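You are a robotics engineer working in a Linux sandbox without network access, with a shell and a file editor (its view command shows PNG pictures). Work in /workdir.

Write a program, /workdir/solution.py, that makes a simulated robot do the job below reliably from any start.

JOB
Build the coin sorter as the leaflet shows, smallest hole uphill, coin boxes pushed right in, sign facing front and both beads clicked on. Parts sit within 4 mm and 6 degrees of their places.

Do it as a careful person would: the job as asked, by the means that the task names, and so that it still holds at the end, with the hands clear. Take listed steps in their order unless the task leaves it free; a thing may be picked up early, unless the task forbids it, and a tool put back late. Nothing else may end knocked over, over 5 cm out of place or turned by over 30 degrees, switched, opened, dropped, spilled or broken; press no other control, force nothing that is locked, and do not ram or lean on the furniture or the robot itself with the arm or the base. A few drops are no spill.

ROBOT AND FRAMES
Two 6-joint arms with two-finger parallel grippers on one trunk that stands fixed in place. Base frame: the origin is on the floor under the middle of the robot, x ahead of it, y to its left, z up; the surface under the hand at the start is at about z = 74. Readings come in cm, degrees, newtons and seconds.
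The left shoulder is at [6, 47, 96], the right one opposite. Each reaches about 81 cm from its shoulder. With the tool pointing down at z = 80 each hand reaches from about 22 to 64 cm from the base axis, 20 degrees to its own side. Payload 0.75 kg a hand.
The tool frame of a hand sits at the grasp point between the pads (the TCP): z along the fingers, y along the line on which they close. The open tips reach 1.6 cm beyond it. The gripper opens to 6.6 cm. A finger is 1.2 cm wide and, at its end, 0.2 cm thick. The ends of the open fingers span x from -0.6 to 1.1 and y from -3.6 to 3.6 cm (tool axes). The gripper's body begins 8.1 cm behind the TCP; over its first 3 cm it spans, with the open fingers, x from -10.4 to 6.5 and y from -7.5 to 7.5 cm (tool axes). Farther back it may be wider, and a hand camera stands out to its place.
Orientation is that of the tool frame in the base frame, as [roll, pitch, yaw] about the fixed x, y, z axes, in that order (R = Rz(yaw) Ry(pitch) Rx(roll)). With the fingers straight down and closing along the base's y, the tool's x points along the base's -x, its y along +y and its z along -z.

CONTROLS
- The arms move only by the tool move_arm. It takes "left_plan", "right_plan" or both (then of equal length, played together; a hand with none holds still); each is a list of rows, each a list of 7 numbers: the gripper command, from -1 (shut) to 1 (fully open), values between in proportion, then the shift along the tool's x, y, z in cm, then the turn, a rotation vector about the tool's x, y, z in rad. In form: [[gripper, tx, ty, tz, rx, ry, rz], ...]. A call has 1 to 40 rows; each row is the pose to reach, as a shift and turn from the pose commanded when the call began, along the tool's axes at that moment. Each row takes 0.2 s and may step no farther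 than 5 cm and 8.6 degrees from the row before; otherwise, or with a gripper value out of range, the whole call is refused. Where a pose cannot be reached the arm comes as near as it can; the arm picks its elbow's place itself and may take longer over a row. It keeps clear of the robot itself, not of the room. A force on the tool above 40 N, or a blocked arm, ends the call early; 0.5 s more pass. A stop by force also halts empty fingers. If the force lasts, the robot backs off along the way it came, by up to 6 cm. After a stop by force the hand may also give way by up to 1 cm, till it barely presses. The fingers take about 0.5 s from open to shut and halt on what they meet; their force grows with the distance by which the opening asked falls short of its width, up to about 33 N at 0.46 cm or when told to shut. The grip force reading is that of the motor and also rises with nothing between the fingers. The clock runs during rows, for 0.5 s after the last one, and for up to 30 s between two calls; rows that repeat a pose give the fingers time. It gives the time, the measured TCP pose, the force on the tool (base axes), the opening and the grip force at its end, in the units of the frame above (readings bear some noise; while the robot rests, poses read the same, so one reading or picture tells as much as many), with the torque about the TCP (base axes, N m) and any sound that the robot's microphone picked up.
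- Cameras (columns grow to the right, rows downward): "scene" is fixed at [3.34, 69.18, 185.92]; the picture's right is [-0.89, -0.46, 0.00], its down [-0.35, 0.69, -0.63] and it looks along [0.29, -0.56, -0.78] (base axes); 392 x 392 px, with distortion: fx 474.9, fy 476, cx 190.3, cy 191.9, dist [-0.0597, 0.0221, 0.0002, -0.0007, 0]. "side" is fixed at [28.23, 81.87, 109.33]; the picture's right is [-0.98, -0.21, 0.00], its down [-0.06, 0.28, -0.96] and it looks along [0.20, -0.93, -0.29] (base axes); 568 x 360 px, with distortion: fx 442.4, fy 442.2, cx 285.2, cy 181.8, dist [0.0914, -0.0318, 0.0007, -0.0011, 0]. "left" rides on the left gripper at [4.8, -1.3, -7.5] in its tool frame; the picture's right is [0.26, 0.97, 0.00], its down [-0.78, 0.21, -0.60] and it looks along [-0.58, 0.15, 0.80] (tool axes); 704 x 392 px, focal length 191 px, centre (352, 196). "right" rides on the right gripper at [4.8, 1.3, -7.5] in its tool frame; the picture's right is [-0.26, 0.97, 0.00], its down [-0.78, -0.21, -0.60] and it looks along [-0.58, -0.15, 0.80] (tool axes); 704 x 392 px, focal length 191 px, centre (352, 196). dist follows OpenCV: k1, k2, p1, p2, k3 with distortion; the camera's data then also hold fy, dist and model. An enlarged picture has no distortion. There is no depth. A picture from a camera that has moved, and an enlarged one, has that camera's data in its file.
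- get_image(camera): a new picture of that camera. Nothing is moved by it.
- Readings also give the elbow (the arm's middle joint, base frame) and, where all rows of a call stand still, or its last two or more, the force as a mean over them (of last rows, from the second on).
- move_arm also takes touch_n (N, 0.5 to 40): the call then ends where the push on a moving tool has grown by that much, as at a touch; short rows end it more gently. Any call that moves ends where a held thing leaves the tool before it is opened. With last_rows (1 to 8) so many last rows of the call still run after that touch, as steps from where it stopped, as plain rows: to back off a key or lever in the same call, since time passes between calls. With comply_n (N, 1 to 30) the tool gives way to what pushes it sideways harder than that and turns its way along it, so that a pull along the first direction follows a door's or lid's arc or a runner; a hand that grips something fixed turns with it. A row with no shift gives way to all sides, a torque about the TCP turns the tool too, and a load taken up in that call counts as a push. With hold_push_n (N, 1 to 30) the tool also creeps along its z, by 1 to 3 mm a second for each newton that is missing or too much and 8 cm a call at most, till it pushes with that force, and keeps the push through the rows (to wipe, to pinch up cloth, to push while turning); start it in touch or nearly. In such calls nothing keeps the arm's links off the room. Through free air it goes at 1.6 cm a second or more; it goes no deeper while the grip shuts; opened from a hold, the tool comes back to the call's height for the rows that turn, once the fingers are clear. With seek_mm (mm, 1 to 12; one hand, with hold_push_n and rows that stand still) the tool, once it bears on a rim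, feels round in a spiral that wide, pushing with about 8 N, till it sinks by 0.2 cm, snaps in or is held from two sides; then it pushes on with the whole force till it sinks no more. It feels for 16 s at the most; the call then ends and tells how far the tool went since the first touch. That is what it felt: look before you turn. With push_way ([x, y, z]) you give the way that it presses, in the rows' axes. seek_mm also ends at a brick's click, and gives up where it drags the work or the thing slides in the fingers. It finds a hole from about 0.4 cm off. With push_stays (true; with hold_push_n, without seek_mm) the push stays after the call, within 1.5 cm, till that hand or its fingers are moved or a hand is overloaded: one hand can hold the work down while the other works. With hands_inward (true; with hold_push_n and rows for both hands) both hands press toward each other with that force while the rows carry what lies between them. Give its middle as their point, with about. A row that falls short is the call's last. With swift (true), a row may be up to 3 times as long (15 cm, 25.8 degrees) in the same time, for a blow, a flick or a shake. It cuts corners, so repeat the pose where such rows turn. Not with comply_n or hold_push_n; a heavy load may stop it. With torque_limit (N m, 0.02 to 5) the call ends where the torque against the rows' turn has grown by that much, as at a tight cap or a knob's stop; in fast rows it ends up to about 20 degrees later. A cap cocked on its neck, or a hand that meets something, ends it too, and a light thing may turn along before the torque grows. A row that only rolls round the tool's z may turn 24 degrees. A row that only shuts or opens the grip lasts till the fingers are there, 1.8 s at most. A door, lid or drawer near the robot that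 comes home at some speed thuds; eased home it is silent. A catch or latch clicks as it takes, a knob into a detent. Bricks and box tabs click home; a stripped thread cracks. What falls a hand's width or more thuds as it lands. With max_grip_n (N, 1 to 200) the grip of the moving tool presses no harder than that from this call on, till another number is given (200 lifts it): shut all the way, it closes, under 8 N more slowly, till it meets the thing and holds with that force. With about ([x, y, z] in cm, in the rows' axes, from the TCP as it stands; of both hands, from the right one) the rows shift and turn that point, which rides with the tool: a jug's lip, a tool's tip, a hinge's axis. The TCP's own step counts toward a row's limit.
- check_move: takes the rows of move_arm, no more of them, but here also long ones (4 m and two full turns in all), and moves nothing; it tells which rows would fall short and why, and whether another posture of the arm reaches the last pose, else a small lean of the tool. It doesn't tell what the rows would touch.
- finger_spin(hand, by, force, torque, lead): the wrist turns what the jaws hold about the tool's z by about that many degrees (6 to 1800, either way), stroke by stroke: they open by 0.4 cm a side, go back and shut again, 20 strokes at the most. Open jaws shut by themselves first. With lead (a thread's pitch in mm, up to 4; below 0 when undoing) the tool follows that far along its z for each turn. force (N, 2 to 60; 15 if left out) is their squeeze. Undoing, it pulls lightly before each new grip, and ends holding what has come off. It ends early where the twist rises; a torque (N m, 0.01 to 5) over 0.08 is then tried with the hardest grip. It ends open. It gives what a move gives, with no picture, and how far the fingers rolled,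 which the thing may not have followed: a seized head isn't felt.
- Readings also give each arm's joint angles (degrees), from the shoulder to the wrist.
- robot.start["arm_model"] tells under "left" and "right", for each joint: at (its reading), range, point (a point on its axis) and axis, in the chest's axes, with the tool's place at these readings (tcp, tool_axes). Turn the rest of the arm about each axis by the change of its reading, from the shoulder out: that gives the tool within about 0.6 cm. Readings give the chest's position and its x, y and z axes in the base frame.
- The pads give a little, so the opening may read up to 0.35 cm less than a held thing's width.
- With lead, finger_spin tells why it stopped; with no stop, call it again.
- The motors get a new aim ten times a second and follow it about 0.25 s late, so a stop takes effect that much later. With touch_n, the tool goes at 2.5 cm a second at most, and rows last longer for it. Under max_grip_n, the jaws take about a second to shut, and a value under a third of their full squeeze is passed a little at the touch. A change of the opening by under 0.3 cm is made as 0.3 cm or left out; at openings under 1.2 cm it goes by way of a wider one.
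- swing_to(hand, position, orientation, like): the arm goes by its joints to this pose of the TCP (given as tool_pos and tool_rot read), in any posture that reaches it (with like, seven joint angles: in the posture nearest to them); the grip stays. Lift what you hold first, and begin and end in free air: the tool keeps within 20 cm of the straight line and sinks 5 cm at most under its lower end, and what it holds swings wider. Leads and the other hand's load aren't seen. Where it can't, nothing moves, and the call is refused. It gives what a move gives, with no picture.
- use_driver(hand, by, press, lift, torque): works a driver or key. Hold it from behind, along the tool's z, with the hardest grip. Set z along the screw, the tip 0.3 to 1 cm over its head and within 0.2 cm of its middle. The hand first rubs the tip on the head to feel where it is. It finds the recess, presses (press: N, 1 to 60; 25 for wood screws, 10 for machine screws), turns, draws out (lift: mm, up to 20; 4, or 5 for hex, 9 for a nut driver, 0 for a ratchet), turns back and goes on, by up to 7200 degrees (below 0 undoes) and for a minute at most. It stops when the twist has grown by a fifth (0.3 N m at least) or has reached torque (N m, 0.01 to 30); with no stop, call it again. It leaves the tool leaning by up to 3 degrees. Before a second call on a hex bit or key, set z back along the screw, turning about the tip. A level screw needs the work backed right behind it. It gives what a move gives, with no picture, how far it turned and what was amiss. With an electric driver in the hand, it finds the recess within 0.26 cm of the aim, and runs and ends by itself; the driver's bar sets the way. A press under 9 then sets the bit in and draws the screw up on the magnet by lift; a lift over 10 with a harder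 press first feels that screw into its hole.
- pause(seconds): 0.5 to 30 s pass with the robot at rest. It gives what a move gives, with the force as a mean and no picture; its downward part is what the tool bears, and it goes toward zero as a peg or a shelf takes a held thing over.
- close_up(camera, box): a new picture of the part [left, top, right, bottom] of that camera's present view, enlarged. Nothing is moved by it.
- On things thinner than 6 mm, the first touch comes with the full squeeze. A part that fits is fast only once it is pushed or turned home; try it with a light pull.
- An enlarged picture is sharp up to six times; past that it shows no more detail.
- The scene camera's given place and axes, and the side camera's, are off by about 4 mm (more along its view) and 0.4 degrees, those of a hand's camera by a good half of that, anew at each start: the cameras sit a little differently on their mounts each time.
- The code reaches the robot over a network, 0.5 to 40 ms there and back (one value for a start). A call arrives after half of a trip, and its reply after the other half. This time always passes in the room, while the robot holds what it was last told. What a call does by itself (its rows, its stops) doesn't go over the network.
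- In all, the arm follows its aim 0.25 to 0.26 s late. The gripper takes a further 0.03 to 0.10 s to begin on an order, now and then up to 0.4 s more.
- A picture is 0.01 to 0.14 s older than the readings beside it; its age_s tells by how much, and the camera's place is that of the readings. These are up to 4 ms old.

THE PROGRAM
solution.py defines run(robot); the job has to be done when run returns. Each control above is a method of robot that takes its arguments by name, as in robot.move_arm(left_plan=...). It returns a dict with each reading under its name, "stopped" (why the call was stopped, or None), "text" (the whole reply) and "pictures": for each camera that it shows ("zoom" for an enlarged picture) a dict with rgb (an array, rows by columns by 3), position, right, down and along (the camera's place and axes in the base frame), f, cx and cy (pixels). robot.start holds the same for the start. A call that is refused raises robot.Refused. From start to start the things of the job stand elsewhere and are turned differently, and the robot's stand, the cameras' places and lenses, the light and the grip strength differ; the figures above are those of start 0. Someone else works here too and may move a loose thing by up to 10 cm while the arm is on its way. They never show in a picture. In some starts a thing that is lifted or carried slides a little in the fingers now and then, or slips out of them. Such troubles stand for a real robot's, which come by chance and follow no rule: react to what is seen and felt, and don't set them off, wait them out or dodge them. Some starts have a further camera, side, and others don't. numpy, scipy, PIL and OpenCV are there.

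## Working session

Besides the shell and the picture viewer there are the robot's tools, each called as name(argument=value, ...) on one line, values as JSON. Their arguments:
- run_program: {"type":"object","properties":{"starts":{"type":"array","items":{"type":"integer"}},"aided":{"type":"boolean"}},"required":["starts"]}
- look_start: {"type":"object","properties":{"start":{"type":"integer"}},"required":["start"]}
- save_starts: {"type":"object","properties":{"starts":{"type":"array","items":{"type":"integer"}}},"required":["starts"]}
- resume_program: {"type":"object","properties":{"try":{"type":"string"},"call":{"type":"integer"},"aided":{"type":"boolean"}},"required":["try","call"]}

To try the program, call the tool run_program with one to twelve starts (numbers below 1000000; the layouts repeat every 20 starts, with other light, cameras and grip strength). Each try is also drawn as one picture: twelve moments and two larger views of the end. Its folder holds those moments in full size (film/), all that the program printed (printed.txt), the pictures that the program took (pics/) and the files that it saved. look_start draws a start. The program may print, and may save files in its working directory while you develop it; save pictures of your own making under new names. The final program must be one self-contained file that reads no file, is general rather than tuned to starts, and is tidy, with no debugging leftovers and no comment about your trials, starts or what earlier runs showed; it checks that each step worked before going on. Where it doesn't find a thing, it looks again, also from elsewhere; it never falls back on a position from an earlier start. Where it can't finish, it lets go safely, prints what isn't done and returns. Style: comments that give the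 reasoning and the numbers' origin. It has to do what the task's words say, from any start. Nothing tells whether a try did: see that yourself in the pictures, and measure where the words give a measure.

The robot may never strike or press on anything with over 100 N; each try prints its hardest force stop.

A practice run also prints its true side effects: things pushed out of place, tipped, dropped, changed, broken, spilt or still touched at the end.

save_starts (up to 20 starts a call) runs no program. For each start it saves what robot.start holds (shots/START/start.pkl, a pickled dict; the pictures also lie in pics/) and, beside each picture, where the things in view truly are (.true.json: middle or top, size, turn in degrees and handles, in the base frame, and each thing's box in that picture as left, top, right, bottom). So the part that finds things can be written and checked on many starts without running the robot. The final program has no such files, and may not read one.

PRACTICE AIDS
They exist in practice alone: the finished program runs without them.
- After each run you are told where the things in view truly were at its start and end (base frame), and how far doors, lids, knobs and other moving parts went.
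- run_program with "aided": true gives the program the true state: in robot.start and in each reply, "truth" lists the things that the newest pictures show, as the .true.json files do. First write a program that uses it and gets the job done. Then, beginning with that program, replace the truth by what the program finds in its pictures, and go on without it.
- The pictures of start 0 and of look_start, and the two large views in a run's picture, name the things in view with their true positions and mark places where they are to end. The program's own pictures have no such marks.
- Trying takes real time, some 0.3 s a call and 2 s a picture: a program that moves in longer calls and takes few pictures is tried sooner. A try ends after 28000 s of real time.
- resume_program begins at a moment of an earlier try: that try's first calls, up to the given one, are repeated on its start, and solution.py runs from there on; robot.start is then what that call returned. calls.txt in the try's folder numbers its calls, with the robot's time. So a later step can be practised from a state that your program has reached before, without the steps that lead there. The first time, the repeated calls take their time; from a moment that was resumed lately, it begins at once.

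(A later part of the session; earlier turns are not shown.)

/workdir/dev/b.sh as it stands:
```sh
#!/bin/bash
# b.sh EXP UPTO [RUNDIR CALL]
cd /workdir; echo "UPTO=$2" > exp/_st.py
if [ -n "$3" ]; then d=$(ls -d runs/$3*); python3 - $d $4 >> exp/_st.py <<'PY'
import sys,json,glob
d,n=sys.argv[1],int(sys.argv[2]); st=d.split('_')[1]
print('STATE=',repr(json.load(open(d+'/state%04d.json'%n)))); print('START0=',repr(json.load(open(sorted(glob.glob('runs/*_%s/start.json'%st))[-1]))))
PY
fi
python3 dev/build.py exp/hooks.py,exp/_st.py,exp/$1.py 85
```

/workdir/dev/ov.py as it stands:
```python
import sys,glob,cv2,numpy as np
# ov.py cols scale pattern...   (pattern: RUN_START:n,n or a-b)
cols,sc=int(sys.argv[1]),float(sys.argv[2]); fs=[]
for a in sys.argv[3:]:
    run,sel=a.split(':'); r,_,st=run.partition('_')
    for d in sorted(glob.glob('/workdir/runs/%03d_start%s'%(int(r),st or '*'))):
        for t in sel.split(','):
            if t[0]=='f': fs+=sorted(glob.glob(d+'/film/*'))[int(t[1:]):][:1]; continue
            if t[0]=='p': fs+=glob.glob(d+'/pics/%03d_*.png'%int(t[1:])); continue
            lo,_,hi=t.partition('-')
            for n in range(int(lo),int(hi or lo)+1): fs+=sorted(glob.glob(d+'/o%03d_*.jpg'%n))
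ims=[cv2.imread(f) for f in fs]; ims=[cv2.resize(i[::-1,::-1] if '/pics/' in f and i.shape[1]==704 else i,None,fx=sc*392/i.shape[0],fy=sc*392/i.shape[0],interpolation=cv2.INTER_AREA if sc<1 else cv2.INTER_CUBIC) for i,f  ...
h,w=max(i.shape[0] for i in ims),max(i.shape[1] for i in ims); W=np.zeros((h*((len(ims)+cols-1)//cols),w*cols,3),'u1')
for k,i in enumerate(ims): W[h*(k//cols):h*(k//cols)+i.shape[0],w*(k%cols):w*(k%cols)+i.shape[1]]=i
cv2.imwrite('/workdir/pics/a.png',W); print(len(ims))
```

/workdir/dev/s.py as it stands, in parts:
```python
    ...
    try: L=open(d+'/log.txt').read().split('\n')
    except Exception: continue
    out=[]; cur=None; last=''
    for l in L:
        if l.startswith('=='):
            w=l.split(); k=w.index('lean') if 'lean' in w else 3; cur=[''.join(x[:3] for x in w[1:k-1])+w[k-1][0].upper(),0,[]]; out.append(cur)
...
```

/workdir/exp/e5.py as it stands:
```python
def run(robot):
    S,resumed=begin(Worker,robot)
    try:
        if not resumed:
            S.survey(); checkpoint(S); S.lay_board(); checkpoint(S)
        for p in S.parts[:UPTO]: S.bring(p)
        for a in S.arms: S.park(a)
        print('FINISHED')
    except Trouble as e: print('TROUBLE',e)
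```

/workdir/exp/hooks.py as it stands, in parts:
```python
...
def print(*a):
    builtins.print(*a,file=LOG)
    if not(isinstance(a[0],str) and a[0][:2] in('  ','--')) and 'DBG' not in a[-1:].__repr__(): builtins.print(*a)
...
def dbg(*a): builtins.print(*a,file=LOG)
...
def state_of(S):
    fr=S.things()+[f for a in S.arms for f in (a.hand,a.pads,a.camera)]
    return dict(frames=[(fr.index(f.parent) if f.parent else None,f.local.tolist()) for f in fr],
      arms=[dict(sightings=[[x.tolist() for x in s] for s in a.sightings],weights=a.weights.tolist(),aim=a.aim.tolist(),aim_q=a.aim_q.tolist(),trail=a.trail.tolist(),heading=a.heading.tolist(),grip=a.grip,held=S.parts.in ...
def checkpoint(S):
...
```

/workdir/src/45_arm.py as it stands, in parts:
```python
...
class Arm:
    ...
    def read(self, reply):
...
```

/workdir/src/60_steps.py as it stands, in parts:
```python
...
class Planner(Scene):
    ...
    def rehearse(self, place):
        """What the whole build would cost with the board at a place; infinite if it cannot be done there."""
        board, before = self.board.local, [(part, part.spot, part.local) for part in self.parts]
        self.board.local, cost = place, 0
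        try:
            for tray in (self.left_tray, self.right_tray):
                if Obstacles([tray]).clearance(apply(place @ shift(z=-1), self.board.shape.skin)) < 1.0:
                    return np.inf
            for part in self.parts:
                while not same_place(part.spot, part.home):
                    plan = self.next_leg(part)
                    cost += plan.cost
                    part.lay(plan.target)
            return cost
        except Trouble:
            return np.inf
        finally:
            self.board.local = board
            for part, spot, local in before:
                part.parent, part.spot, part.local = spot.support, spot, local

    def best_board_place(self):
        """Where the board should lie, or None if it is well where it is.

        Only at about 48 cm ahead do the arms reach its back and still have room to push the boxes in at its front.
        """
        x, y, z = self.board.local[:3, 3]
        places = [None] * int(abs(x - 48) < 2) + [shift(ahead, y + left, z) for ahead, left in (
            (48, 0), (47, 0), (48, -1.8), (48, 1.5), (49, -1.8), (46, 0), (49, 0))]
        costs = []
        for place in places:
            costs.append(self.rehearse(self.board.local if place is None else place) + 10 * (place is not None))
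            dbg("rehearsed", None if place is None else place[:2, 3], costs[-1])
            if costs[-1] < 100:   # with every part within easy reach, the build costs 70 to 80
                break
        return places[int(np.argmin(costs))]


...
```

run_program(starts=[2,4,5,6,7,9])

```text
start 2: the program crashed; ended at 142 s after 84 calls; force stops 0; side effects: none; picture: runs/027_start2/film.png
truly, at the start (base frame, cm): stop wall middle [38.0, -35.7, 77.7], turned -90.0 degrees; upright rib middle [56.0, 18.7, 81.0], turned -90.0 degrees; upright rib middle [56.0, 33.7, 80.5], turned -90.0 degrees; upright rib middle [56.0, 13.7, 80.1], turned -90.0 degrees; upright rib middle [56.0, 23.7, 79.6], turned -90.0 degrees; upright rib middle [56.0, 28.7, 79.6], turned -90.0 degrees; holed ramp middle [32.5, -35.7, 75.6], turned -90.0 degrees; side rail middle [53.4, -35.7, 80.0], turned -90.0 degrees; side rail middle [48.6, -35.7, 80.0], turned -90.0 degrees; coin slot block middle [33.2, 29.7, 75.6], turned 0.0 degrees; coin box middle [43.7, 20.3, 76.1], turned -90.0 degrees; coin box middle [43.7, 33.9, 76.1], turned -90.0 degrees; coin box middle [43.7, 13.5, 76.1], turned -90.0 degrees; coin box middle [43.7, 27.1, 76.1], turned -90.0 degrees; sign post middle [58.5, -30.7, 84.1], turned -90.0 degrees; sign post middle [58.5, -40.7, 84.1], turned -90.0 degrees
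truly, at the end (base frame, cm): stop wall middle [53.5, -6.0, 77.6], turned -90.0 degrees; upright rib middle [56.0, 18.7, 81.0], turned -90.0 degrees; upright rib middle [56.0, 33.7, 80.5], turned -90.0 degrees; upright rib middle [56.0, 13.7, 80.1], turned -90.0 degrees; upright rib middle [56.0, 23.7, 79.6], turned -90.0 degrees; upright rib middle [56.0, 28.7, 79.6], turned -90.0 degrees; holed ramp middle [32.5, -35.7, 75.6], turned -90.0 degrees; side rail middle [53.4, -35.7, 80.0], turned -90.0 degrees; side rail middle [48.6, -35.7, 80.0], turned -90.0 degrees; coin slot block middle [33.2, 29.7, 75.6], turned 0.0 degrees; coin box middle [43.7, 20.3, 76.1], turned -90.0 degrees; coin box middle [43.7, 33.9, 76.1], turned -90.0 degrees; coin box middle [43.7, 13.5, 76.1], turned -90.0 degrees; coin box middle [43.7, 27.1, 76.1], turned -90.0 degrees; sign post middle [58.5, -30.7, 84.1], turned -90.0 degrees; sign post middle [58.5, -40.7, 84.1], turned -90.0 degrees
Traceback (most recent call last):
  File "solution.py", line 1978, in run
    for p in S.parts[:UPTO]: S.bring(p)
                             ~~~~~~~^^^
  File "solution.py", line 1889, in bring
    checkpoint(self)
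    ~~~~~~~~~~^^^^^^
  File "solution.py", line 1947, in checkpoint
    import json; n=S.left.robot.n; json.dump(state_of(S),open('state%04d.json'%n,'w')); print('-- checkpoint',n,'clock %.0f cpu %.0f'%(S.left.robot.last['clock'],time.process_time()))
                                   ~~~~~~~~~^^^^^^^^^^^^^^^^^^^^^^^^^^^^^^^^^^^^^^^^^^
TypeError: Object of type bool is not JSON serializable

start 4: the program crashed; ended at 152 s after 83 calls; force stops 0; side effects: none; picture: runs/027_start4/film.png
truly, at the start (base frame, cm): stop wall middle [43.0, -35.7, 77.7], turned -90.0 degrees; upright rib middle [61.0, 18.7, 81.0], turned -90.0 degrees; upright rib middle [61.0, 33.7, 80.5], turned -90.0 degrees; upright rib middle [61.0, 13.7, 80.1], turned -90.0 degrees; upright rib middle [61.0, 23.7, 79.6], turned -90.0 degrees; upright rib middle [61.0, 28.7, 79.6], turned -90.0 degrees; holed ramp middle [37.5, -35.7, 75.6], turned -90.0 degrees; side rail middle [58.4, -35.7, 80.0], turned -90.0 degrees; side rail middle [53.6, -35.7, 80.0], turned -90.0 degrees; coin slot block middle [38.2, 29.7, 75.6], turned 0.0 degrees; coin box middle [48.7, 20.3, 76.1], turned -90.0 degrees; coin box middle [48.7, 33.9, 76.1], turned -90.0 degrees; coin box middle [48.7, 13.5, 76.1], turned -90.0 degrees; coin box middle [48.7, 27.1, 76.1], turned -90.0 degrees; sign post middle [63.5, -30.7, 84.1], turned -90.0 degrees; sign post middle [63.5, -40.7, 84.1], turned -90.0 degrees
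truly, at the end (base frame, cm): stop wall middle [53.4, -6.4, 77.5], turned -91.0 degrees; upright rib middle [61.0, 18.7, 81.0], turned -90.0 degrees; upright rib middle [61.0, 33.7, 80.5], turned -90.0 degrees; upright rib middle [61.0, 13.7, 80.1], turned -90.0 degrees; upright rib middle [61.0, 23.7, 79.6], turned -90.0 degrees; upright rib middle [61.0, 28.7, 79.6], turned -90.0 degrees; holed ramp middle [37.6, -35.7, 75.6], turned -90.0 degrees; side rail middle [58.5, -35.7, 80.0], turned -90.0 degrees; side rail middle [53.7, -35.7, 80.0], turned -90.0 degrees; coin slot block middle [38.2, 29.7, 75.6], turned 0.0 degrees; coin box middle [48.7, 20.3, 76.1], turned -90.0 degrees; coin box middle [48.7, 33.9, 76.1], turned -90.0 degrees; coin box middle [48.7, 13.5, 76.1], turned -90.0 degrees; coin box middle [48.7, 27.1, 76.1], turned -90.0 degrees; sign post middle [63.6, -30.7, 84.1], turned -90.0 degrees; sign post middle [63.6, -40.7, 84.1], turned -90.0 degrees
Traceback (most recent call last):
  File "solution.py", line 1978, in run
    for p in S.parts[:UPTO]: S.bring(p)
                             ~~~~~~~^^^
  File "solution.py", line 1889, in bring
    checkpoint(self)
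    ~~~~~~~~~~^^^^^^
  File "solution.py", line 1947, in checkpoint
    import json; n=S.left.robot.n; json.dump(state_of(S),open('state%04d.json'%n,'w')); print('-- checkpoint',n,'clock %.0f cpu %.0f'%(S.left.robot.last['clock'],time.process_time()))
                                   ~~~~~~~~~^^^^^^^^^^^^^^^^^^^^^^^^^^^^^^^^^^^^^^^^^^
TypeError: Object of type bool is not JSON serializable

start 5: the program crashed; ended at 147 s after 80 calls; force stops 0; side effects: none; picture: runs/027_start5/film.png
truly, at the start (base frame, cm): stop wall middle [33.2, -42.7, 77.7], turned -87.0 degrees; upright rib middle [51.0, 13.7, 81.0], turned -90.0 degrees; upright rib middle [51.0, 28.7, 80.5], turned -90.0 degrees; upright rib middle [51.0, 8.7, 80.1], turned -90.0 degrees; upright rib middle [51.0, 18.7, 79.6], turned -90.0 degrees; upright rib middle [51.0, 23.7, 79.6], turned -90.0 degrees; holed ramp middle [27.7, -43.0, 75.6], turned -87.0 degrees; side rail middle [48.6, -41.9, 80.0], turned -87.0 degrees; side rail middle [43.8, -42.1, 80.0], turned -87.0 degrees; coin slot block middle [28.2, 24.7, 75.6], turned 0.0 degrees; coin box middle [38.7, 15.3, 76.1], turned -90.0 degrees; coin box middle [38.7, 28.9, 76.1], turned -90.0 degrees; coin box middle [38.7, 8.5, 76.1], turned -90.0 degrees; coin box middle [38.7, 22.1, 76.1], turned -90.0 degrees; sign post middle [53.4, -36.6, 84.1], turned -87.0 degrees; sign post middle [53.9, -46.6, 84.1], turned -87.0 degrees
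truly, at the end (base frame, cm): stop wall middle [51.5, -10.6, 77.6], turned -88.0 degrees; upright rib middle [51.0, 13.7, 81.0], turned -90.0 degrees; upright rib middle [51.0, 28.7, 80.5], turned -90.0 degrees; upright rib middle [51.0, 8.7, 80.1], turned -90.0 degrees; upright rib middle [51.0, 18.7, 79.6], turned -90.0 degrees; upright rib middle [51.0, 23.7, 79.6], turned -90.0 degrees; holed ramp middle [27.7, -43.0, 75.6], turned -87.0 degrees; side rail middle [48.6, -41.9, 80.0], turned -87.0 degrees; side rail middle [43.8, -42.1, 80.0], turned -87.0 degrees; coin slot block middle [28.2, 24.7, 75.6], turned 0.0 degrees; coin box middle [38.7, 15.3, 76.1], turned -90.0 degrees; coin box middle [38.7, 28.9, 76.1], turned -90.0 degrees; coin box middle [38.7, 8.5, 76.1], turned -90.0 degrees; coin box middle [38.7, 22.1, 76.1], turned -90.0 degrees; sign post middle [53.4, -36.6, 84.1], turned -87.0 degrees; sign post middle [53.9, -46.6, 84.1], turned -87.0 degrees
Traceback (most recent call last):
  File "solution.py", line 1978, in run
    for p in S.parts[:UPTO]: S.bring(p)
                             ~~~~~~~^^^
  File "solution.py", line 1889, in bring
    checkpoint(self)
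    ~~~~~~~~~~^^^^^^
  File "solution.py", line 1947, in checkpoint
    import json; n=S.left.robot.n; json.dump(state_of(S),open('state%04d.json'%n,'w')); print('-- checkpoint',n,'clock %.0f cpu %.0f'%(S.left.robot.last['clock'],time.process_time()))
                                   ~~~~~~~~~^^^^^^^^^^^^^^^^^^^^^^^^^^^^^^^^^^^^^^^^^^
TypeError: Object of type bool is not JSON serializable

start 6: the program crashed; ended at 106 s after 54 calls; force stops 0; side effects: none; picture: runs/027_start6/film.png
truly, at the start (base frame, cm): stop wall middle [38.0, -35.7, 77.7], turned -90.0 degrees; upright rib middle [56.0, 18.7, 81.0], turned -90.0 degrees; upright rib middle [56.0, 33.7, 80.5], turned -90.0 degrees; upright rib middle [56.0, 13.7, 80.1], turned -90.0 degrees; upright rib middle [56.0, 23.7, 79.6], turned -90.0 degrees; upright rib middle [56.0, 28.7, 79.6], turned -90.0 degrees; holed ramp middle [32.5, -35.7, 75.6], turned -90.0 degrees; side rail middle [53.4, -35.7, 80.0], turned -90.0 degrees; side rail middle [48.6, -35.7, 80.0], turned -90.0 degrees; coin slot block middle [33.2, 29.7, 75.6], turned 0.0 degrees; coin box middle [43.7, 20.3, 76.1], turned -90.0 degrees; coin box middle [43.7, 33.9, 76.1], turned -90.0 degrees; coin box middle [43.7, 13.5, 76.1], turned -90.0 degrees; coin box middle [43.7, 27.1, 76.1], turned -90.0 degrees; sign post middle [58.5, -30.7, 84.1], turned -90.0 degrees; sign post middle [58.5, -40.7, 84.1], turned -90.0 degrees
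truly, at the end (base frame, cm): stop wall middle [53.4, -6.0, 77.5], turned -90.0 degrees; upright rib middle [56.0, 18.7, 81.0], turned -90.0 degrees; upright rib middle [56.0, 33.7, 80.5], turned -90.0 degrees; upright rib middle [56.0, 13.7, 80.1], turned -90.0 degrees; upright rib middle [56.0, 23.7, 79.6], turned -90.0 degrees; upright rib middle [56.0, 28.7, 79.6], turned -90.0 degrees; holed ramp middle [32.5, -35.7, 75.6], turned -90.0 degrees; side rail middle [53.4, -35.7, 80.0], turned -90.0 degrees; side rail middle [48.6, -35.7, 80.0], turned -90.0 degrees; coin slot block middle [33.2, 29.7, 75.6], turned 0.0 degrees; coin box middle [43.7, 20.3, 76.1], turned -90.0 degrees; coin box middle [43.7, 33.9, 76.1], turned -90.0 degrees; coin box middle [43.7, 13.5, 76.1], turned -90.0 degrees; coin box middle [43.7, 27.1, 76.1], turned -90.0 degrees; sign post middle [58.5, -30.7, 84.1], turned -90.0 degrees; sign post middle [58.5, -40.7, 84.1], turned -90.0 degrees
Traceback (most recent call last):
  File "solution.py", line 1978, in run
    for p in S.parts[:UPTO]: S.bring(p)
                             ~~~~~~~^^^
  File "solution.py", line 1889, in bring
    checkpoint(self)
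    ~~~~~~~~~~^^^^^^
  File "solution.py", line 1947, in checkpoint
    import json; n=S.left.robot.n; json.dump(state_of(S),open('state%04d.json'%n,'w')); print('-- checkpoint',n,'clock %.0f cpu %.0f'%(S.left.robot.last['clock'],time.process_time()))
                                   ~~~~~~~~~^^^^^^^^^^^^^^^^^^^^^^^^^^^^^^^^^^^^^^^^^^
TypeError: Object of type bool is not JSON serializable

start 7: the program crashed; ended at 115 s after 57 calls; force stops 0; side effects: none; picture: runs/027_start7/film.png
truly, at the start (base frame, cm): stop wall middle [38.0, -35.7, 77.7], turned -90.0 degrees; upright rib middle [56.0, 18.7, 81.0], turned -90.0 degrees; upright rib middle [56.0, 33.7, 80.5], turned -90.0 degrees; upright rib middle [56.0, 13.7, 80.1], turned -90.0 degrees; upright rib middle [56.0, 23.7, 79.6], turned -90.0 degrees; upright rib middle [56.0, 28.7, 79.6], turned -90.0 degrees; holed ramp middle [32.5, -35.7, 75.6], turned -90.0 degrees; side rail middle [53.4, -35.7, 80.0], turned -90.0 degrees; side rail middle [48.6, -35.7, 80.0], turned -90.0 degrees; coin slot block middle [33.2, 29.7, 75.6], turned 0.0 degrees; coin box middle [43.7, 20.3, 76.1], turned -90.0 degrees; coin box middle [43.7, 33.9, 76.1], turned -90.0 degrees; coin box middle [43.7, 13.5, 76.1], turned -90.0 degrees; coin box middle [43.7, 27.1, 76.1], turned -90.0 degrees; sign post middle [58.5, -30.7, 84.1], turned -90.0 degrees; sign post middle [58.5, -40.7, 84.1], turned -90.0 degrees
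truly, at the end (base frame, cm): stop wall middle [53.5, -6.0, 77.5], turned -90.0 degrees; upright rib middle [56.0, 18.7, 81.0], turned -90.0 degrees; upright rib middle [56.0, 33.7, 80.5], turned -90.0 degrees; upright rib middle [56.0, 13.7, 80.1], turned -90.0 degrees; upright rib middle [56.0, 23.7, 79.6], turned -90.0 degrees; upright rib middle [56.0, 28.7, 79.6], turned -90.0 degrees; holed ramp middle [32.3, -35.7, 75.6], turned -90.0 degrees; side rail middle [53.2, -35.7, 80.0], turned -90.0 degrees; side rail middle [48.4, -35.7, 80.0], turned -90.0 degrees; coin slot block middle [33.2, 29.7, 75.6], turned 0.0 degrees; coin box middle [43.7, 20.3, 76.1], turned -90.0 degrees; coin box middle [43.7, 33.9, 76.1], turned -90.0 degrees; coin box middle [43.7, 13.5, 76.1], turned -90.0 degrees; coin box middle [43.7, 27.1, 76.1], turned -90.0 degrees; sign post middle [58.3, -30.7, 84.1], turned -90.0 degrees; sign post middle [58.3, -40.7, 84.1], turned -90.0 degrees
Traceback (most recent call last):
  File "solution.py", line 1978, in run
    for p in S.parts[:UPTO]: S.bring(p)
                             ~~~~~~~^^^
  File "solution.py", line 1889, in bring
    checkpoint(self)
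    ~~~~~~~~~~^^^^^^
  File "solution.py", line 1947, in checkpoint
    import json; n=S.left.robot.n; json.dump(state_of(S),open('state%04d.json'%n,'w')); print('-- checkpoint',n,'clock %.0f cpu %.0f'%(S.left.robot.last['clock'],time.process_time()))
                                   ~~~~~~~~~^^^^^^^^^^^^^^^^^^^^^^^^^^^^^^^^^^^^^^^^^^
TypeError: Object of type bool is not JSON serializable

start 9: the program crashed; ended at 171 s after 101 calls; force stops 0; side effects: none; picture: runs/027_start9/film.png
truly, at the start (base frame, cm): stop wall middle [33.0, -45.7, 77.7], turned -90.0 degrees; upright rib middle [50.9, 8.9, 81.0], turned -88.0 degrees; upright rib middle [50.5, 23.9, 80.5], turned -88.0 degrees; upright rib middle [51.1, 3.9, 80.1], turned -88.0 degrees; upright rib middle [50.8, 13.9, 79.6], turned -88.0 degrees; upright rib middle [50.6, 18.9, 79.6], turned -88.0 degrees; holed ramp middle [27.5, -45.7, 75.6], turned -90.0 degrees; side rail middle [48.4, -45.7, 80.0], turned -90.0 degrees; side rail middle [43.6, -45.7, 80.0], turned -90.0 degrees; coin slot block middle [27.8, 19.1, 75.6], turned 2.0 degrees; coin box middle [38.6, 10.1, 76.1], turned -88.0 degrees; coin box middle [38.2, 23.7, 76.1], turned -88.0 degrees; coin box middle [38.8, 3.3, 76.1], turned -88.0 degrees; coin box middle [38.4, 16.9, 76.1], turned -88.0 degrees; sign post middle [53.5, -40.7, 84.1], turned -90.0 degrees; sign post middle [53.5, -50.7, 84.1], turned -90.0 degrees
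truly, at the end (base frame, cm): stop wall middle [52.6, -15.9, 77.6], turned -90.0 degrees; upright rib middle [50.9, 8.9, 81.0], turned -88.0 degrees; upright rib middle [50.5, 23.9, 80.5], turned -88.0 degrees; upright rib middle [51.1, 3.9, 80.1], turned -88.0 degrees; upright rib middle [50.8, 13.9, 79.6], turned -88.0 degrees; upright rib middle [50.6, 18.9, 79.6], turned -88.0 degrees; holed ramp middle [27.5, -45.7, 75.6], turned -90.0 degrees; side rail middle [48.4, -45.7, 80.0], turned -90.0 degrees; side rail middle [43.6, -45.7, 80.0], turned -90.0 degrees; coin slot block middle [27.8, 19.1, 75.6], turned 2.0 degrees; coin box middle [38.6, 10.1, 76.1], turned -88.0 degrees; coin box middle [38.2, 23.7, 76.1], turned -88.0 degrees; coin box middle [38.8, 3.3, 76.1], turned -88.0 degrees; coin box middle [38.4, 16.9, 76.1], turned -88.0 degrees; sign post middle [53.6, -40.7, 84.1], turned -90.0 degrees; sign post middle [53.6, -50.7, 84.1], turned -90.0 degrees
Traceback (most recent call last):
  File "solution.py", line 1978, in run
    for p in S.parts[:UPTO]: S.bring(p)
                             ~~~~~~~^^^
  File "solution.py", line 1889, in bring
    checkpoint(self)
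    ~~~~~~~~~~^^^^^^
  File "solution.py", line 1947, in checkpoint
    import json; n=S.left.robot.n; json.dump(state_of(S),open('state%04d.json'%n,'w')); print('-- checkpoint',n,'clock %.0f cpu %.0f'%(S.left.robot.last['clock'],time.process_time()))
                                   ~~~~~~~~~^^^^^^^^^^^^^^^^^^^^^^^^^^^^^^^^^^^^^^^^^^
TypeError: Object of type bool is not JSON serializable
```

```bash
cd /workdir; sed -i 's/done=\[p.done for p in S.parts\])/)/' exp/hooks.py; python3 - <<'E'
f='/workdir/src/60_steps.py'; s=open(f).read()
s=s.replace("(48, 0), (47, 0), (48, -1.8), (48, 1.5), (49, -1.8), (46, 0), (49, 0))]","(48, 0), (47, 0), (48.5, -2.5), (49.2, -1.8), (48, 1.5), (46, 0), (49.2, 0))]")
s=s.replace("if costs[-1] < 100: ","if costs[-1] < 105: ").replace("the build costs 70 to 80","the build costs 70 to 90")
s=s.replace("self.board.shape.skin)) < 1.0:","self.board.shape.skin)) < 0.8:")
open(f,'w').write(s)
f='/workdir/exp/e5.py'; s=open(f).read()
s+="    except Exception:\n        import traceback; t=traceback.format_exc(); dbg(t); print('TROUBLE crash',t.strip().split('\\n')[-1])\n"
open(f,'w').write(s)
E
dev/b.sh e5 19; grep -h rehearsed runs/027*/log.txt | tr '\n' ';'
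```

```text
rehearsed None 78.82003836935692;rehearsed [48.   -6.37] 89.94356998108053;rehearsed [ 48.   -11.53] 81.09843296984278;rehearsed None 77.58509310382432;rehearsed None 75.32575814058957;rehearsed [ 48.   -15.73] 84.65479127969394;
```

run_program(starts=[4,5,7,9])

```text
start 4: the program ran to its end; ended at 1994 s after 1111 calls; force stops 0; side effects: none; picture: runs/028_start4/film.png
truly, at the start (base frame, cm): stop wall middle [43.0, -35.7, 77.7], turned -90.0 degrees; upright rib middle [61.0, 18.7, 81.0], turned -90.0 degrees; upright rib middle [61.0, 33.7, 80.5], turned -90.0 degrees; upright rib middle [61.0, 13.7, 80.1], turned -90.0 degrees; upright rib middle [61.0, 23.7, 79.6], turned -90.0 degrees; upright rib middle [61.0, 28.7, 79.6], turned -90.0 degrees; holed ramp middle [37.5, -35.7, 75.6], turned -90.0 degrees; side rail middle [58.4, -35.7, 80.0], turned -90.0 degrees; side rail middle [53.6, -35.7, 80.0], turned -90.0 degrees; coin slot block middle [38.2, 29.7, 75.6], turned 0.0 degrees; coin box middle [48.7, 20.3, 76.1], turned -90.0 degrees; coin box middle [48.7, 33.9, 76.1], turned -90.0 degrees; coin box middle [48.7, 13.5, 76.1], turned -90.0 degrees; coin box middle [48.7, 27.1, 76.1], turned -90.0 degrees; sign post middle [63.5, -30.7, 84.1], turned -90.0 degrees; sign post middle [63.5, -40.7, 84.1], turned -90.0 degrees
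truly, at the end (base frame, cm): stop wall middle [53.9, -6.4, 77.5], turned -91.0 degrees; upright rib middle [49.1, 4.2, 80.8], turned -91.0 degrees; upright rib middle [49.0, -1.1, 80.3], turned -91.0 degrees; upright rib middle [48.9, -6.3, 79.9], turned -91.0 degrees; upright rib middle [48.7, -11.4, 79.4], turned -91.0 degrees; upright rib middle [48.6, -16.7, 79.4], turned -91.0 degrees; holed ramp middle [48.9, -4.7, 85.2], turned -91.0 degrees; side rail middle [46.0, -5.3, 84.9], turned -91.0 degrees; side rail middle [51.8, -5.4, 84.9], turned -91.0 degrees; coin slot block middle [49.1, 4.3, 90.0], turned 89.0 degrees; coin box middle [48.3, 1.6, 77.4], turned -91.0 degrees; coin box middle [48.2, -3.8, 77.4], turned -91.0 degrees; coin box middle [48.1, -8.9, 77.4], turned -91.0 degrees; coin box middle [48.0, -14.1, 77.4], turned -92.0 degrees; sign post middle [55.6, -13.9, 85.4], turned -135.0 degrees; sign post middle [55.9, 1.1, 85.4], turned -90.0 degrees
Mishap: the back rail does not sit right.
Mishap: the back rail does not sit right.
FINISHED

start 5: the program ran to its end; ended at 2074 s after 1259 calls; force stops 0; side effects: none; picture: runs/028_start5/film.png
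truly, at the start (base frame, cm): stop wall middle [33.2, -42.7, 77.7], turned -87.0 degrees; upright rib middle [51.0, 13.7, 81.0], turned -90.0 degrees; upright rib middle [51.0, 28.7, 80.5], turned -90.0 degrees; upright rib middle [51.0, 8.7, 80.1], turned -90.0 degrees; upright rib middle [51.0, 18.7, 79.6], turned -90.0 degrees; upright rib middle [51.0, 23.7, 79.6], turned -90.0 degrees; holed ramp middle [27.7, -43.0, 75.6], turned -87.0 degrees; side rail middle [48.6, -41.9, 80.0], turned -87.0 degrees; side rail middle [43.8, -42.1, 80.0], turned -87.0 degrees; coin slot block middle [28.2, 24.7, 75.6], turned 0.0 degrees; coin box middle [38.7, 15.3, 76.1], turned -90.0 degrees; coin box middle [38.7, 28.9, 76.1], turned -90.0 degrees; coin box middle [38.7, 8.5, 76.1], turned -90.0 degrees; coin box middle [38.7, 22.1, 76.1], turned -90.0 degrees; sign post middle [53.4, -36.6, 84.1], turned -87.0 degrees; sign post middle [53.9, -46.6, 84.1], turned -87.0 degrees
truly, at the end (base frame, cm): stop wall middle [51.4, -10.7, 77.5], turned -88.0 degrees; upright rib middle [45.9, -0.5, 80.8], turned -88.0 degrees; upright rib middle [46.2, -5.8, 80.3], turned -87.0 degrees; upright rib middle [46.3, -11.0, 79.9], turned -88.0 degrees; upright rib middle [46.5, -16.1, 79.4], turned -88.0 degrees; upright rib middle [46.7, -21.4, 79.4], turned -88.0 degrees; holed ramp middle [46.2, -9.4, 85.2], turned -88.0 degrees; side rail middle [43.4, -10.2, 84.9], turned -88.0 degrees; side rail middle [49.2, -10.0, 84.9], turned -88.0 degrees; coin slot block middle [46.0, -0.4, 90.0], turned 92.0 degrees; coin box middle [45.4, -3.3, 77.4], turned -88.0 degrees; coin box middle [45.5, -8.4, 77.4], turned -88.0 degrees; coin box middle [45.8, -13.6, 77.4], turned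 -88.0 degrees; coin box middle [46.0, -18.8, 77.4], turned -88.0 degrees; sign post middle [53.5, -18.2, 85.4], turned -134.0 degrees; sign post middle [52.9, -3.2, 85.4], turned -58.0 degrees
Mishap: the sign does not go in.
Mishap: the right arm finds no free way.
FINISHED

start 7: the program ran to its end; ended at 1807 s after 1004 calls; force stops 0; side effects: none; picture: runs/028_start7/film.png
truly, at the start (base frame, cm): stop wall middle [38.0, -35.7, 77.7], turned -90.0 degrees; upright rib middle [56.0, 18.7, 81.0], turned -90.0 degrees; upright rib middle [56.0, 33.7, 80.5], turned -90.0 degrees; upright rib middle [56.0, 13.7, 80.1], turned -90.0 degrees; upright rib middle [56.0, 23.7, 79.6], turned -90.0 degrees; upright rib middle [56.0, 28.7, 79.6], turned -90.0 degrees; holed ramp middle [32.5, -35.7, 75.6], turned -90.0 degrees; side rail middle [53.4, -35.7, 80.0], turned -90.0 degrees; side rail middle [48.6, -35.7, 80.0], turned -90.0 degrees; coin slot block middle [33.2, 29.7, 75.6], turned 0.0 degrees; coin box middle [43.7, 20.3, 76.1], turned -90.0 degrees; coin box middle [43.7, 33.9, 76.1], turned -90.0 degrees; coin box middle [43.7, 13.5, 76.1], turned -90.0 degrees; coin box middle [43.7, 27.1, 76.1], turned -90.0 degrees; sign post middle [58.5, -30.7, 84.1], turned -90.0 degrees; sign post middle [58.5, -40.7, 84.1], turned -90.0 degrees
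truly, at the end (base frame, cm): stop wall middle [53.7, -5.9, 77.5], turned -90.0 degrees; upright rib middle [48.6, 4.5, 80.8], turned -90.0 degrees; upright rib middle [48.6, -0.7, 80.3], turned -90.0 degrees; upright rib middle [48.6, -5.9, 79.9], turned -90.0 degrees; upright rib middle [48.6, -11.1, 79.4], turned -90.0 degrees; upright rib middle [48.5, -16.3, 79.4], turned -90.0 degrees; holed ramp middle [48.5, -4.3, 85.2], turned -90.0 degrees; side rail middle [45.7, -5.0, 84.9], turned -90.0 degrees; side rail middle [51.5, -5.0, 84.9], turned -90.0 degrees; coin slot block middle [48.7, 4.8, 90.0], turned 90.0 degrees; coin box middle [48.0, 1.9, 77.4], turned -90.0 degrees; coin box middle [48.0, -3.3, 77.4], turned -90.0 degrees; coin box middle [47.9, -8.5, 77.4], turned -90.0 degrees; coin box middle [47.9, -13.7, 77.4], turned -90.0 degrees; sign post middle [55.5, -13.4, 85.4], turned -147.0 degrees; sign post middle [55.5, 1.6, 85.4], turned -90.0 degrees
FINISHED

start 9: the program ran to its end; ended at 2463 s after 1884 calls; force stops 0; side effects: cs sign is still touched; picture: runs/028_start9/film.png
truly, at the start (base frame, cm): stop wall middle [33.0, -45.7, 77.7], turned -90.0 degrees; upright rib middle [50.9, 8.9, 81.0], turned -88.0 degrees; upright rib middle [50.5, 23.9, 80.5], turned -88.0 degrees; upright rib middle [51.1, 3.9, 80.1], turned -88.0 degrees; upright rib middle [50.8, 13.9, 79.6], turned -88.0 degrees; upright rib middle [50.6, 18.9, 79.6], turned -88.0 degrees; holed ramp middle [27.5, -45.7, 75.6], turned -90.0 degrees; side rail middle [48.4, -45.7, 80.0], turned -90.0 degrees; side rail middle [43.6, -45.7, 80.0], turned -90.0 degrees; coin slot block middle [27.8, 19.1, 75.6], turned 2.0 degrees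; coin box middle [38.6, 10.1, 76.1], turned -88.0 degrees; coin box middle [38.2, 23.7, 76.1], turned -88.0 degrees; coin box middle [38.8, 3.3, 76.1], turned -88.0 degrees; coin box middle [38.4, 16.9, 76.1], turned -88.0 degrees; sign post middle [53.5, -40.7, 84.1], turned -90.0 degrees; sign post middle [53.5, -50.7, 84.1], turned -90.0 degrees
truly, at the end (base frame, cm): stop wall middle [52.7, -15.8, 77.5], turned -91.0 degrees; upright rib middle [47.7, -5.4, 80.8], turned -90.0 degrees; upright rib middle [47.7, -10.6, 80.3], turned -91.0 degrees; upright rib middle [47.7, -15.8, 79.9], turned -91.0 degrees; upright rib middle [47.7, -21.0, 79.4], turned -91.0 degrees; upright rib middle [47.7, -26.3, 79.4], turned -90.0 degrees; holed ramp middle [47.7, -14.3, 85.2], turned -90.0 degrees; side rail middle [44.8, -15.0, 84.9], turned -90.0 degrees; side rail middle [50.6, -15.0, 84.9], turned -90.0 degrees; coin slot block middle [47.8, -5.2, 90.0], turned -90.0 degrees; coin box middle [47.1, -8.1, 77.4], turned -91.0 degrees; coin box middle [47.0, -13.2, 77.4], turned -90.0 degrees; coin box middle [47.0, -18.5, 77.4], turned -91.0 degrees; coin box middle [46.9, -23.6, 77.4], turned -90.0 degrees; sign post middle [54.6, -23.4, 85.4], turned -136.0 degrees; sign post middle [54.6, -8.4, 85.4], turned -59.0 degrees
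Mishap: the rib 4 does not sit right.
Mishap: the rib 4 is not where it was.
Mishap: the rib 4 is not where it was.
Mishap: the rib 4 is not where it was.
Mishap: the rib 4 is not where it was.
Mishap: the rib 2 does not sit right.
Mishap: the rib 2 is not where it was.
Mishap: the sign does not go in.
Mishap: the sign does not go in.
Mishap: the sign does not go in.
Mishap: the sign does not go in.
Mishap: the sign does not go in.
Mishap: the sign does not go in.
TROUBLE the sign could not be brought to its place
```

```bash
cd /workdir; python3 dev/s.py 028; ls runs/028_start4/film; cat > dev/ends.py <<'E'
import sys,glob,cv2,numpy as np
# ends.py RUN: the last pictures of each try, cropped
ims=[]
for d in sorted(glob.glob('/workdir/runs/%s_*'%sys.argv[1]),key=lambda d:int(d.split('start')[1])):
    im=cv2.imread(d+'/film.png'); print(d,im.shape); ims.append(im)
cv2.imwrite('/workdir/pics/a.png',ims[0])
E
python3 dev/ends.py 028
```

```text
028_start4 [1107 clock 1979 cpu 309] rib2L[slide#104(0.3,-0.5,0)] rib1Lx2 bacraiR[!!the back rail does not sit right.] bacraiR[slide#167(0.2,0.6,-3), !!the back rail does not sit right.] bacraiR[slide#186(0.1,0.5,-3)] rigposRx2 rigbeaR[dbt#424, dbt#427, 1068 [heard: snap]] lefbeaL[1103 [heard: snap], FINISHED]
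028_start5 [1255 clock 2060 cpu 315] stowalRx2 rib5Lx3 rib4Lx3 rib3Lx2 rib2Lx2 rib1Lx2 rigposRx3 sigRx11[!!the sign does not go in.] rigbeaR[1204 [heard: snap]] lefbeaR[!!the right arm finds no free way.] lefbeaR[1251 [heard: snap], FINISHED]
028_start7 [1000 clock 1793 cpu 280] rib4Rx4 rigbeaR[956 [heard: snap]] lefbeaL[996 [heard: snap], FINISHED]
028_start9 [1073 clock 1882 cpu 270] stowalRx2 rib5Lx2 rib5Rx2 rib4Lx2[!!the rib 4 does not sit right.] rib4R[!!the rib 4 is not where it was.] rib4R[!!the rib 4 is not where it was.] rib4R[!!the rib 4 is not where it was.] rib4R[!!the rib 4 is not where it was.] rib4R[slide#102(1.1,-0.5,-3)] rib2L[!!the rib 2 does not sit right.] rib2R[!!the rib 2 is not where it was.] rib2R[slide#156(0.9,-0.8,-2)] rib1L[slide#171(0.2,-0.4,-3)] yelboxR[dbt#324] redboxL[dbt#357] rigposRx4[slide#420(-0.0,-0.0,4)] sigRx60[!!the sign does not go in., !!the sign does not go in., !!the sign does not go in., !!the sign does not go in., !!the sign does not go in., !!the sign does not go in., !!the sign could not be brought to its place]
00_0s.png
01_64s.png
02_120s.png
03_199s.png
04_313s.png
05_487s.png
06_678s.png
07_885s.png
08_1094s.png
09_1352s.png
10_1665s.png
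11_1994s.png
/workdir/runs/028_start4 (1000, 1280, 3)
/workdir/runs/028_start5 (1000, 1280, 3)
/workdir/runs/028_start7 (1000, 1280, 3)
/workdir/runs/028_start9 (1000, 1280, 3)
```

View /workdir/pics/a.png

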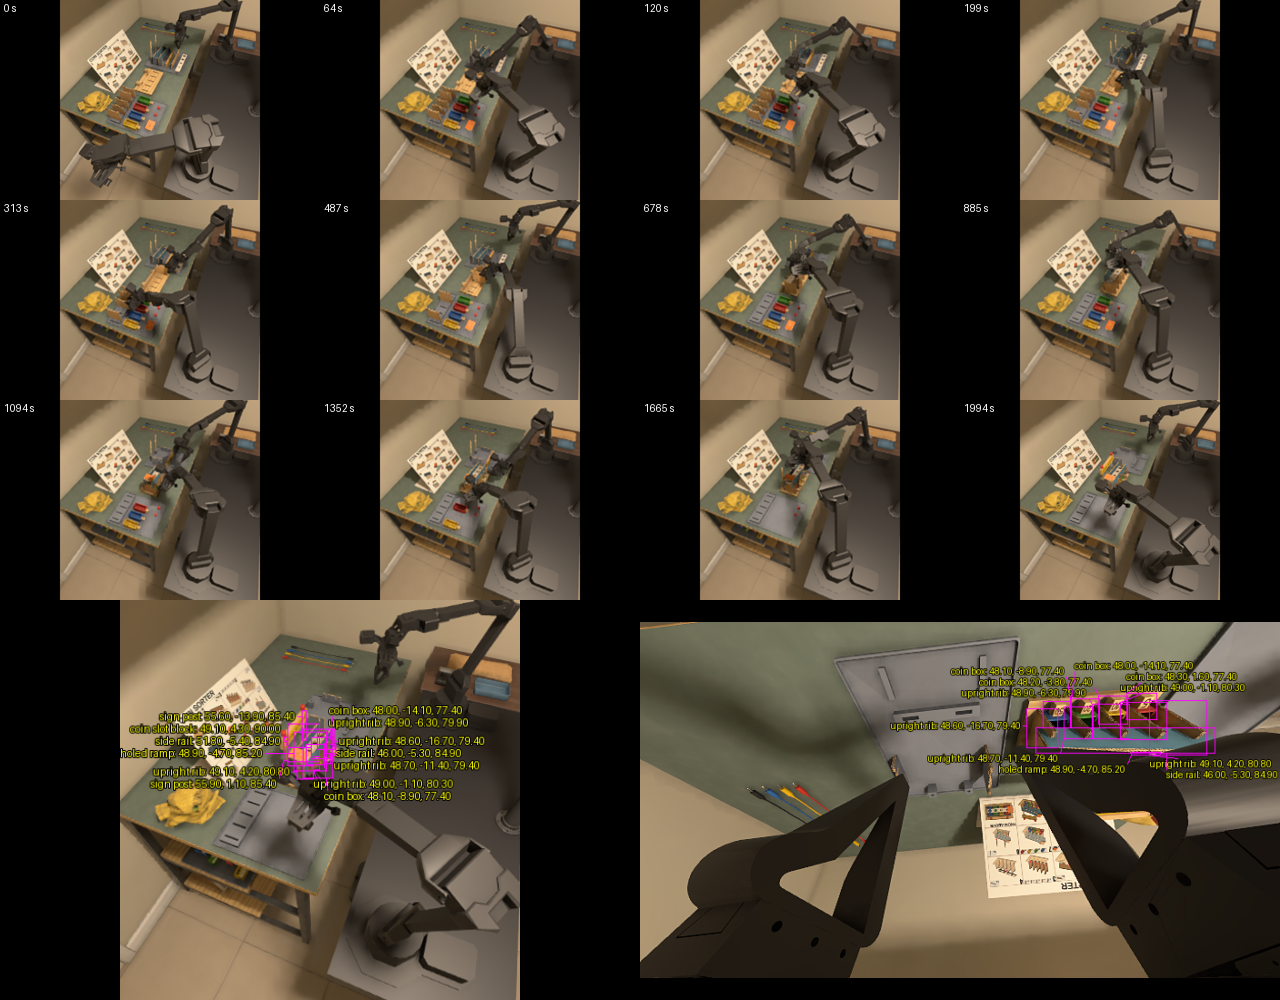

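```bash
cd /workdir; grep -B4 'does not sit right' runs/028_start4/log.txt runs/028_start9/log.txt -h | grep -v bearing | cut -c1-190; echo; awk '/== sign/{f=1} f' runs/028_start9/log.txt | grep -v -e bearing | head -44 | cut -c1-190;  grep -B6 '== sign' runs/028_start9/log.txt | grep -v bearing | cut -c1-190
```

```text
  #159 locate back rail 0.83/779 right h[ 0.  0.01 0.01 0.04 -0.01 0.02] back ra[-0.02 -0.02 0.02 -0.76 -0.19 -0.26] back rail 0.83/170
  #160 check back rail 0.85/777 right h[-0.  0.  -0.  0.02 0.  0.01] back ra[-0.03 -0.28 0.55 -1.74 -0.32 -0.25] back rail 0.94/177
left at [-0.07 -0.23 0.54 -2.51 -0.45 -0.5 ]
Mishap: the back rail does not sit right.
--
  #178 locate back rail 0.83/668 right h[-0.03 -0.  0.01 -0.01 0.13 -0.06] back ra[ 0.01 -0.02 0.02 -0.76 -0.16 -0.05] back rail 0.81/148
  #179 check back rail 0.86/673 right h[-0.  0.  -0.  0.01 0.02 -0. ] back ra[-0.03 -0.23 0.5 -1.3 -0.51 -0.24] back rail 0.92/153
left at [-0.04 -0.2  0.49 -2.07 -0.61 -0.29]
Mishap: the back rail does not sit right.
--
  #78 locate rib 4 0.72/534 left ha[-0.02 0.02 0.04 0.16 -0.02 0.09] rib 4[ 0.09 -0.01 -0.01 0.05 -0.27 -0.16] rib 4 0.75/163
  #79 check rib 4 0.78/541 left ha[-0.01 0.02 0.04 0.11 0.04 -0.01] rib 4[ 1.12 0.15 -0.11 -0.05 -0.44 -0.66] rib 4 0.92/170
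left at [ 1.16 0.16 -0.11 0.01 -0.71 -0.83]
Mishap: the rib 4 does not sit right.
--
  #143 locate rib 2 0.68/570 left ha[-0.04 -0.02 0.01 -0.05 0.16 0.04] rib 2[ 0.11 -0.  -0.01 -0.01 0.67 -0.23] rib 2 0.75/199
  #144 check rib 2 0.72/552 left ha[-0.01 -0.01 0.01 -0.  0.03 0.02] rib 2[ 0.85 0.08 -0.27 -0.31 0.8 -0.61] rib 2 0.88/179
left at [ 1.07 0.12 -0.29 -0.35 1.46 -0.83]
Mishap: the rib 2 does not sit right.

== sign right lean 45 [ 0.  -2.   2.8] to [ 6.9   0.   13.78]
  #429 locate sign 0.73/505 right h[-0.01 0.03 0.01 0.08 0.12 0.03] sign[-0.01 -0.01 0.04 0.02 0.02 -0.22] sign 0.87/198
  #431 locate sign 0.82/372 right h[ 0.02 0.03 0.03 0.11 0.11 -0.08] sign[-0.01 -0.06 -0.01 -0.13 -0.57 -0.04] sign 0.92/197
pinch miss [ 0.04  0.06 -0.11]
opening 1.5
stations [array([-17.44,  18.9 ,  14.69])]
  #433 search sign 0.72/983 right h[ 0.34 -0.16 0.13 -1.58 -1.03 0.42] pads[ 0.24 -0.08 -0.1  2.67 1.23 -0.56] sign 0.71/715
  #434 work sign 0.77/1785 right h[-0.07 0.07 0.  0.23 0.2 -0.1 ] pads[-0.  0.01 -0.03 0.05 -0.14 -0.08] sign 0.71/718
  #436 work sign 0.80/1762 right h[-0.03 -0.01 -0.01 -0.07 0.26 0.03] pads[ 0.01 0.01 -0.03 0.16 0.04 0.09] sign 0.78/736
settled [0.03 0.03 0.01]
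 in 5.22 [0.04 0.18 0.29]
  #438 work sign 0.81/1733 right h[-0.04 0.04 0.05 0.03 -0.04 -0.23] pads[ 0.04 -0.  -0.05 0.22 0.06 0.03] sign 0.77/711
 in 4.18 [0.23 0.29 0.99]
  #440 search sign 0.80/898 right h[ 0.04 -0.09 -0.04 -0.13 -0.06 -0.06] pads[ 0.09 -0.03 -0.05 0.47 -0.98 0.2 ] sign 0.79/680
  #441 work sign 0.81/1734 right h[-0.02 0.02 -0.01 0.04 0.03 -0.09] pads[-0.03 0.01 0.01 -0.14 -0.11 0.01] sign 0.79/683
settled [0.07 0.02 0.04]
 in 5.22 [0.03 0.1  0.28]
  #443 work sign 0.80/1737 right h[ 0.02 0.05 0.06 0.09 -0.08 0.09] pads[-0.02 0.01 0.01 -0.09 -0.04 -0.05] sign 0.77/710
 in 4.18 [0.16 0.34 0.94]
  #445 search sign 0.79/918 right h[ 0.06 -0.08 -0.13 -0.07 0.01 0.14] pads[-0.03 0.01 0.02 0.11 -1.06 0.04] sign 0.78/690
  #446 work sign 0.81/1746 right h[ 0.02 -0.  -0.01 -0.01 -0.08 0.03] pads[ 0.01 0.  -0.  0.01 0.07 -0.04] sign 0.79/689
settled [ 0.17 -0.06 -0.15]
 in 5.22 [0.17 0.06 0.29]
  #448 work sign 0.80/1770 right h[-0.01 0.04 0.08 0.02 -0.13 -0.13] pads[ 0.01 -0.  0.01 -0.08 0.04 -0.02] sign 0.76/719
 in 4.18 [0.34 0.36 0.94]
  #450 search sign 0.79/921 right h[ 0.04 -0.07 -0.12 -0.04 -0.06 -0.01] pads[ 0.  -0.01 -0.  0.19 -1.1  0.28] sign 0.77/693
  #451 work sign 0.81/1745 right h[-0.01 0.  0.01 0.01 0.04 0.02] pads[ 0.01 0.  -0.02 -0.03 -0.08 -0.06] sign 0.77/693
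settled [-0.23 -0.02 -0.17]
 in 5.22 [-0.07  0.13  0.49]
  #453 work sign 0.80/1783 right h[-0.01 0.09 0.07 0.14 0.05 -0.18] pads[-0.02 0.01 0.  -0.17 0.52 -0.22] sign 0.74/731
  #455 work sign 0.81/1770 right h[ 0.04 -0.04 0.03 -0.06 -0.17 0.24] pads[ 0.01 -0.01 0.01 0.11 0.3  0.14] sign 0.77/715
settled [-0.06  0.18  0.08]
 in 5.22 [0.05 0.29 0.31]
  #457 work sign 0.81/1774 right h[-0.09 0.05 -0.01 -0.04 0.16 -0.11] pads[-0.01 0.  -0.01 -0.07 1.01 -0.24] sign 0.78/721
  #459 work sign 0.73/1735 right h[ 0.01 -0.02 -0.02 0.06 0.04 0.07] pads[ 0.  -0.01 0.  0.06 0.14 0.02] sign 0.77/692
settled [ 0.04 -0.12  0.14]
 in 5.22 [ 0.05 -0.06  0.26]
  #461 work sign 0.81/1766 right h[ 0.02 -0.09 0.05 -0.23 0.02 0.11] pads[-0.01 0.  0.01 -0.16 -0.09 0.04] sign 0.77/708
 in 4.18 [0.01 0.08 1.12]
  #463 work sign 0.80/1747 right h[ 0.08 0.05 -0.03 -0.07 -0.13 0.17] pads[ 0.  -0.  -0.  0.06 0.01 0.09] sign 0.77/711
settled [ 0.17  0.07 -0.09]
 in 5.22 [0.28 0.28 0.36]
  #465 work sign 0.81/1755 right h[-0.06 0.07 0.04 -0.01 0.17 -0.24] pads[ 0.01 -0.  -0.03 -0.06 0.57 -0.1 ] sign 0.78/713
  #467 work sign 0.81/1742 right h[-0.  -0.04 -0.04 0.02 -0.02 0.14] pads[-0.01 -0.  0.01 -0.  0.16 0.17] sign 0.78/703
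seen [ 0.14 -0.01 0.03 -0.18 -1.32 -0.08]
  #426 locate right post 0.90/273 right h[ 0.01 0.02 -0.04 0.08 -0.12 0.03] right p[ 0.02 0.02 -0.  0.06 0.36 0.05] right post 0.95/127
  #427 check right post 0.90/275 right h[ 0.01 -0.  0.  -0.01 -0.03 -0.02] right p[ 0.07 -0.  -0.03 0.  -0.04 0.32] right post 0.95/129
left at [ 0.08 0.01 -0.  0.06 0.36 0.05]
-- checkpoint 1073 clock 1882 cpu 270
== sign right lean 45 [ 0.  -2.   2.8] to [ 6.9   0.   13.78]
```

```bash
cd /workdir; python3 dev/ov.py 3 0.8 28_9:436,438,78 ; cp pics/a.png pics/b.png;  python3 dev/ov.py 3 0.8 28_9:79,143,144 28_4:159,160,178; grep -e 'left at' -e '^==' runs/028_start9/log.txt | tail -6;  grep -e 'left at' -e '^==' runs/028_start5/log.txt | tail -12
```

```text
9
6
left at [ 0.07 -0.02 0.03 -0.  -0.43 -0.3 ]
== left post right lean 45 [ 0.   0.  15.5] to [6.9 7.5 0. ]
left at [ 0.04 0.12 0.01 -0.69 0.12 -0.07]
== right post right lean 45 [ 0.   0.  15.5] to [ 6.9 -7.5  0. ]
left at [ 0.08 0.01 -0.  0.06 0.36 0.05]
== sign right lean 45 [ 0.  -2.   2.8] to [ 6.9   0.   13.78]
left at [ 0.03 -0.02 0.04 -0.07 -0.28 -0.52]
== red box left lean 35 [-5.5  0.   1.7] to [0.25 7.8  0.  ]
left at [ 0.05 -0.06 -0.01 -0.2  0.46 0.09]
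== left post right lean 45 [ 0.   0.  15.5] to [6.9 7.5 0. ]
left at [ 0.02 0.09 0.01 -0.56 -0.03 -0.07]
== right post right lean 45 [ 0.   0.  15.5] to [ 6.9 -7.5  0. ]
left at [ 0.21 0.06 -0.  0.04 1.07 0.01]
== sign right lean 50 [ 0.  -2.   2.8] to [ 6.9   0.   13.78]
left at [-0.  -0.01 0.04 -0.44 0.35 -0.39]
== right bead right lean 50 [0.  0.  1.1] to [ 6.9  -7.5  18.18]
== left bead right lean 45 [0.  0.  1.1] to [ 6.9   7.5  18.18]
== left bead right lean 45 [0.  0.  1.1] to [ 6.9   7.5  18.18]
```

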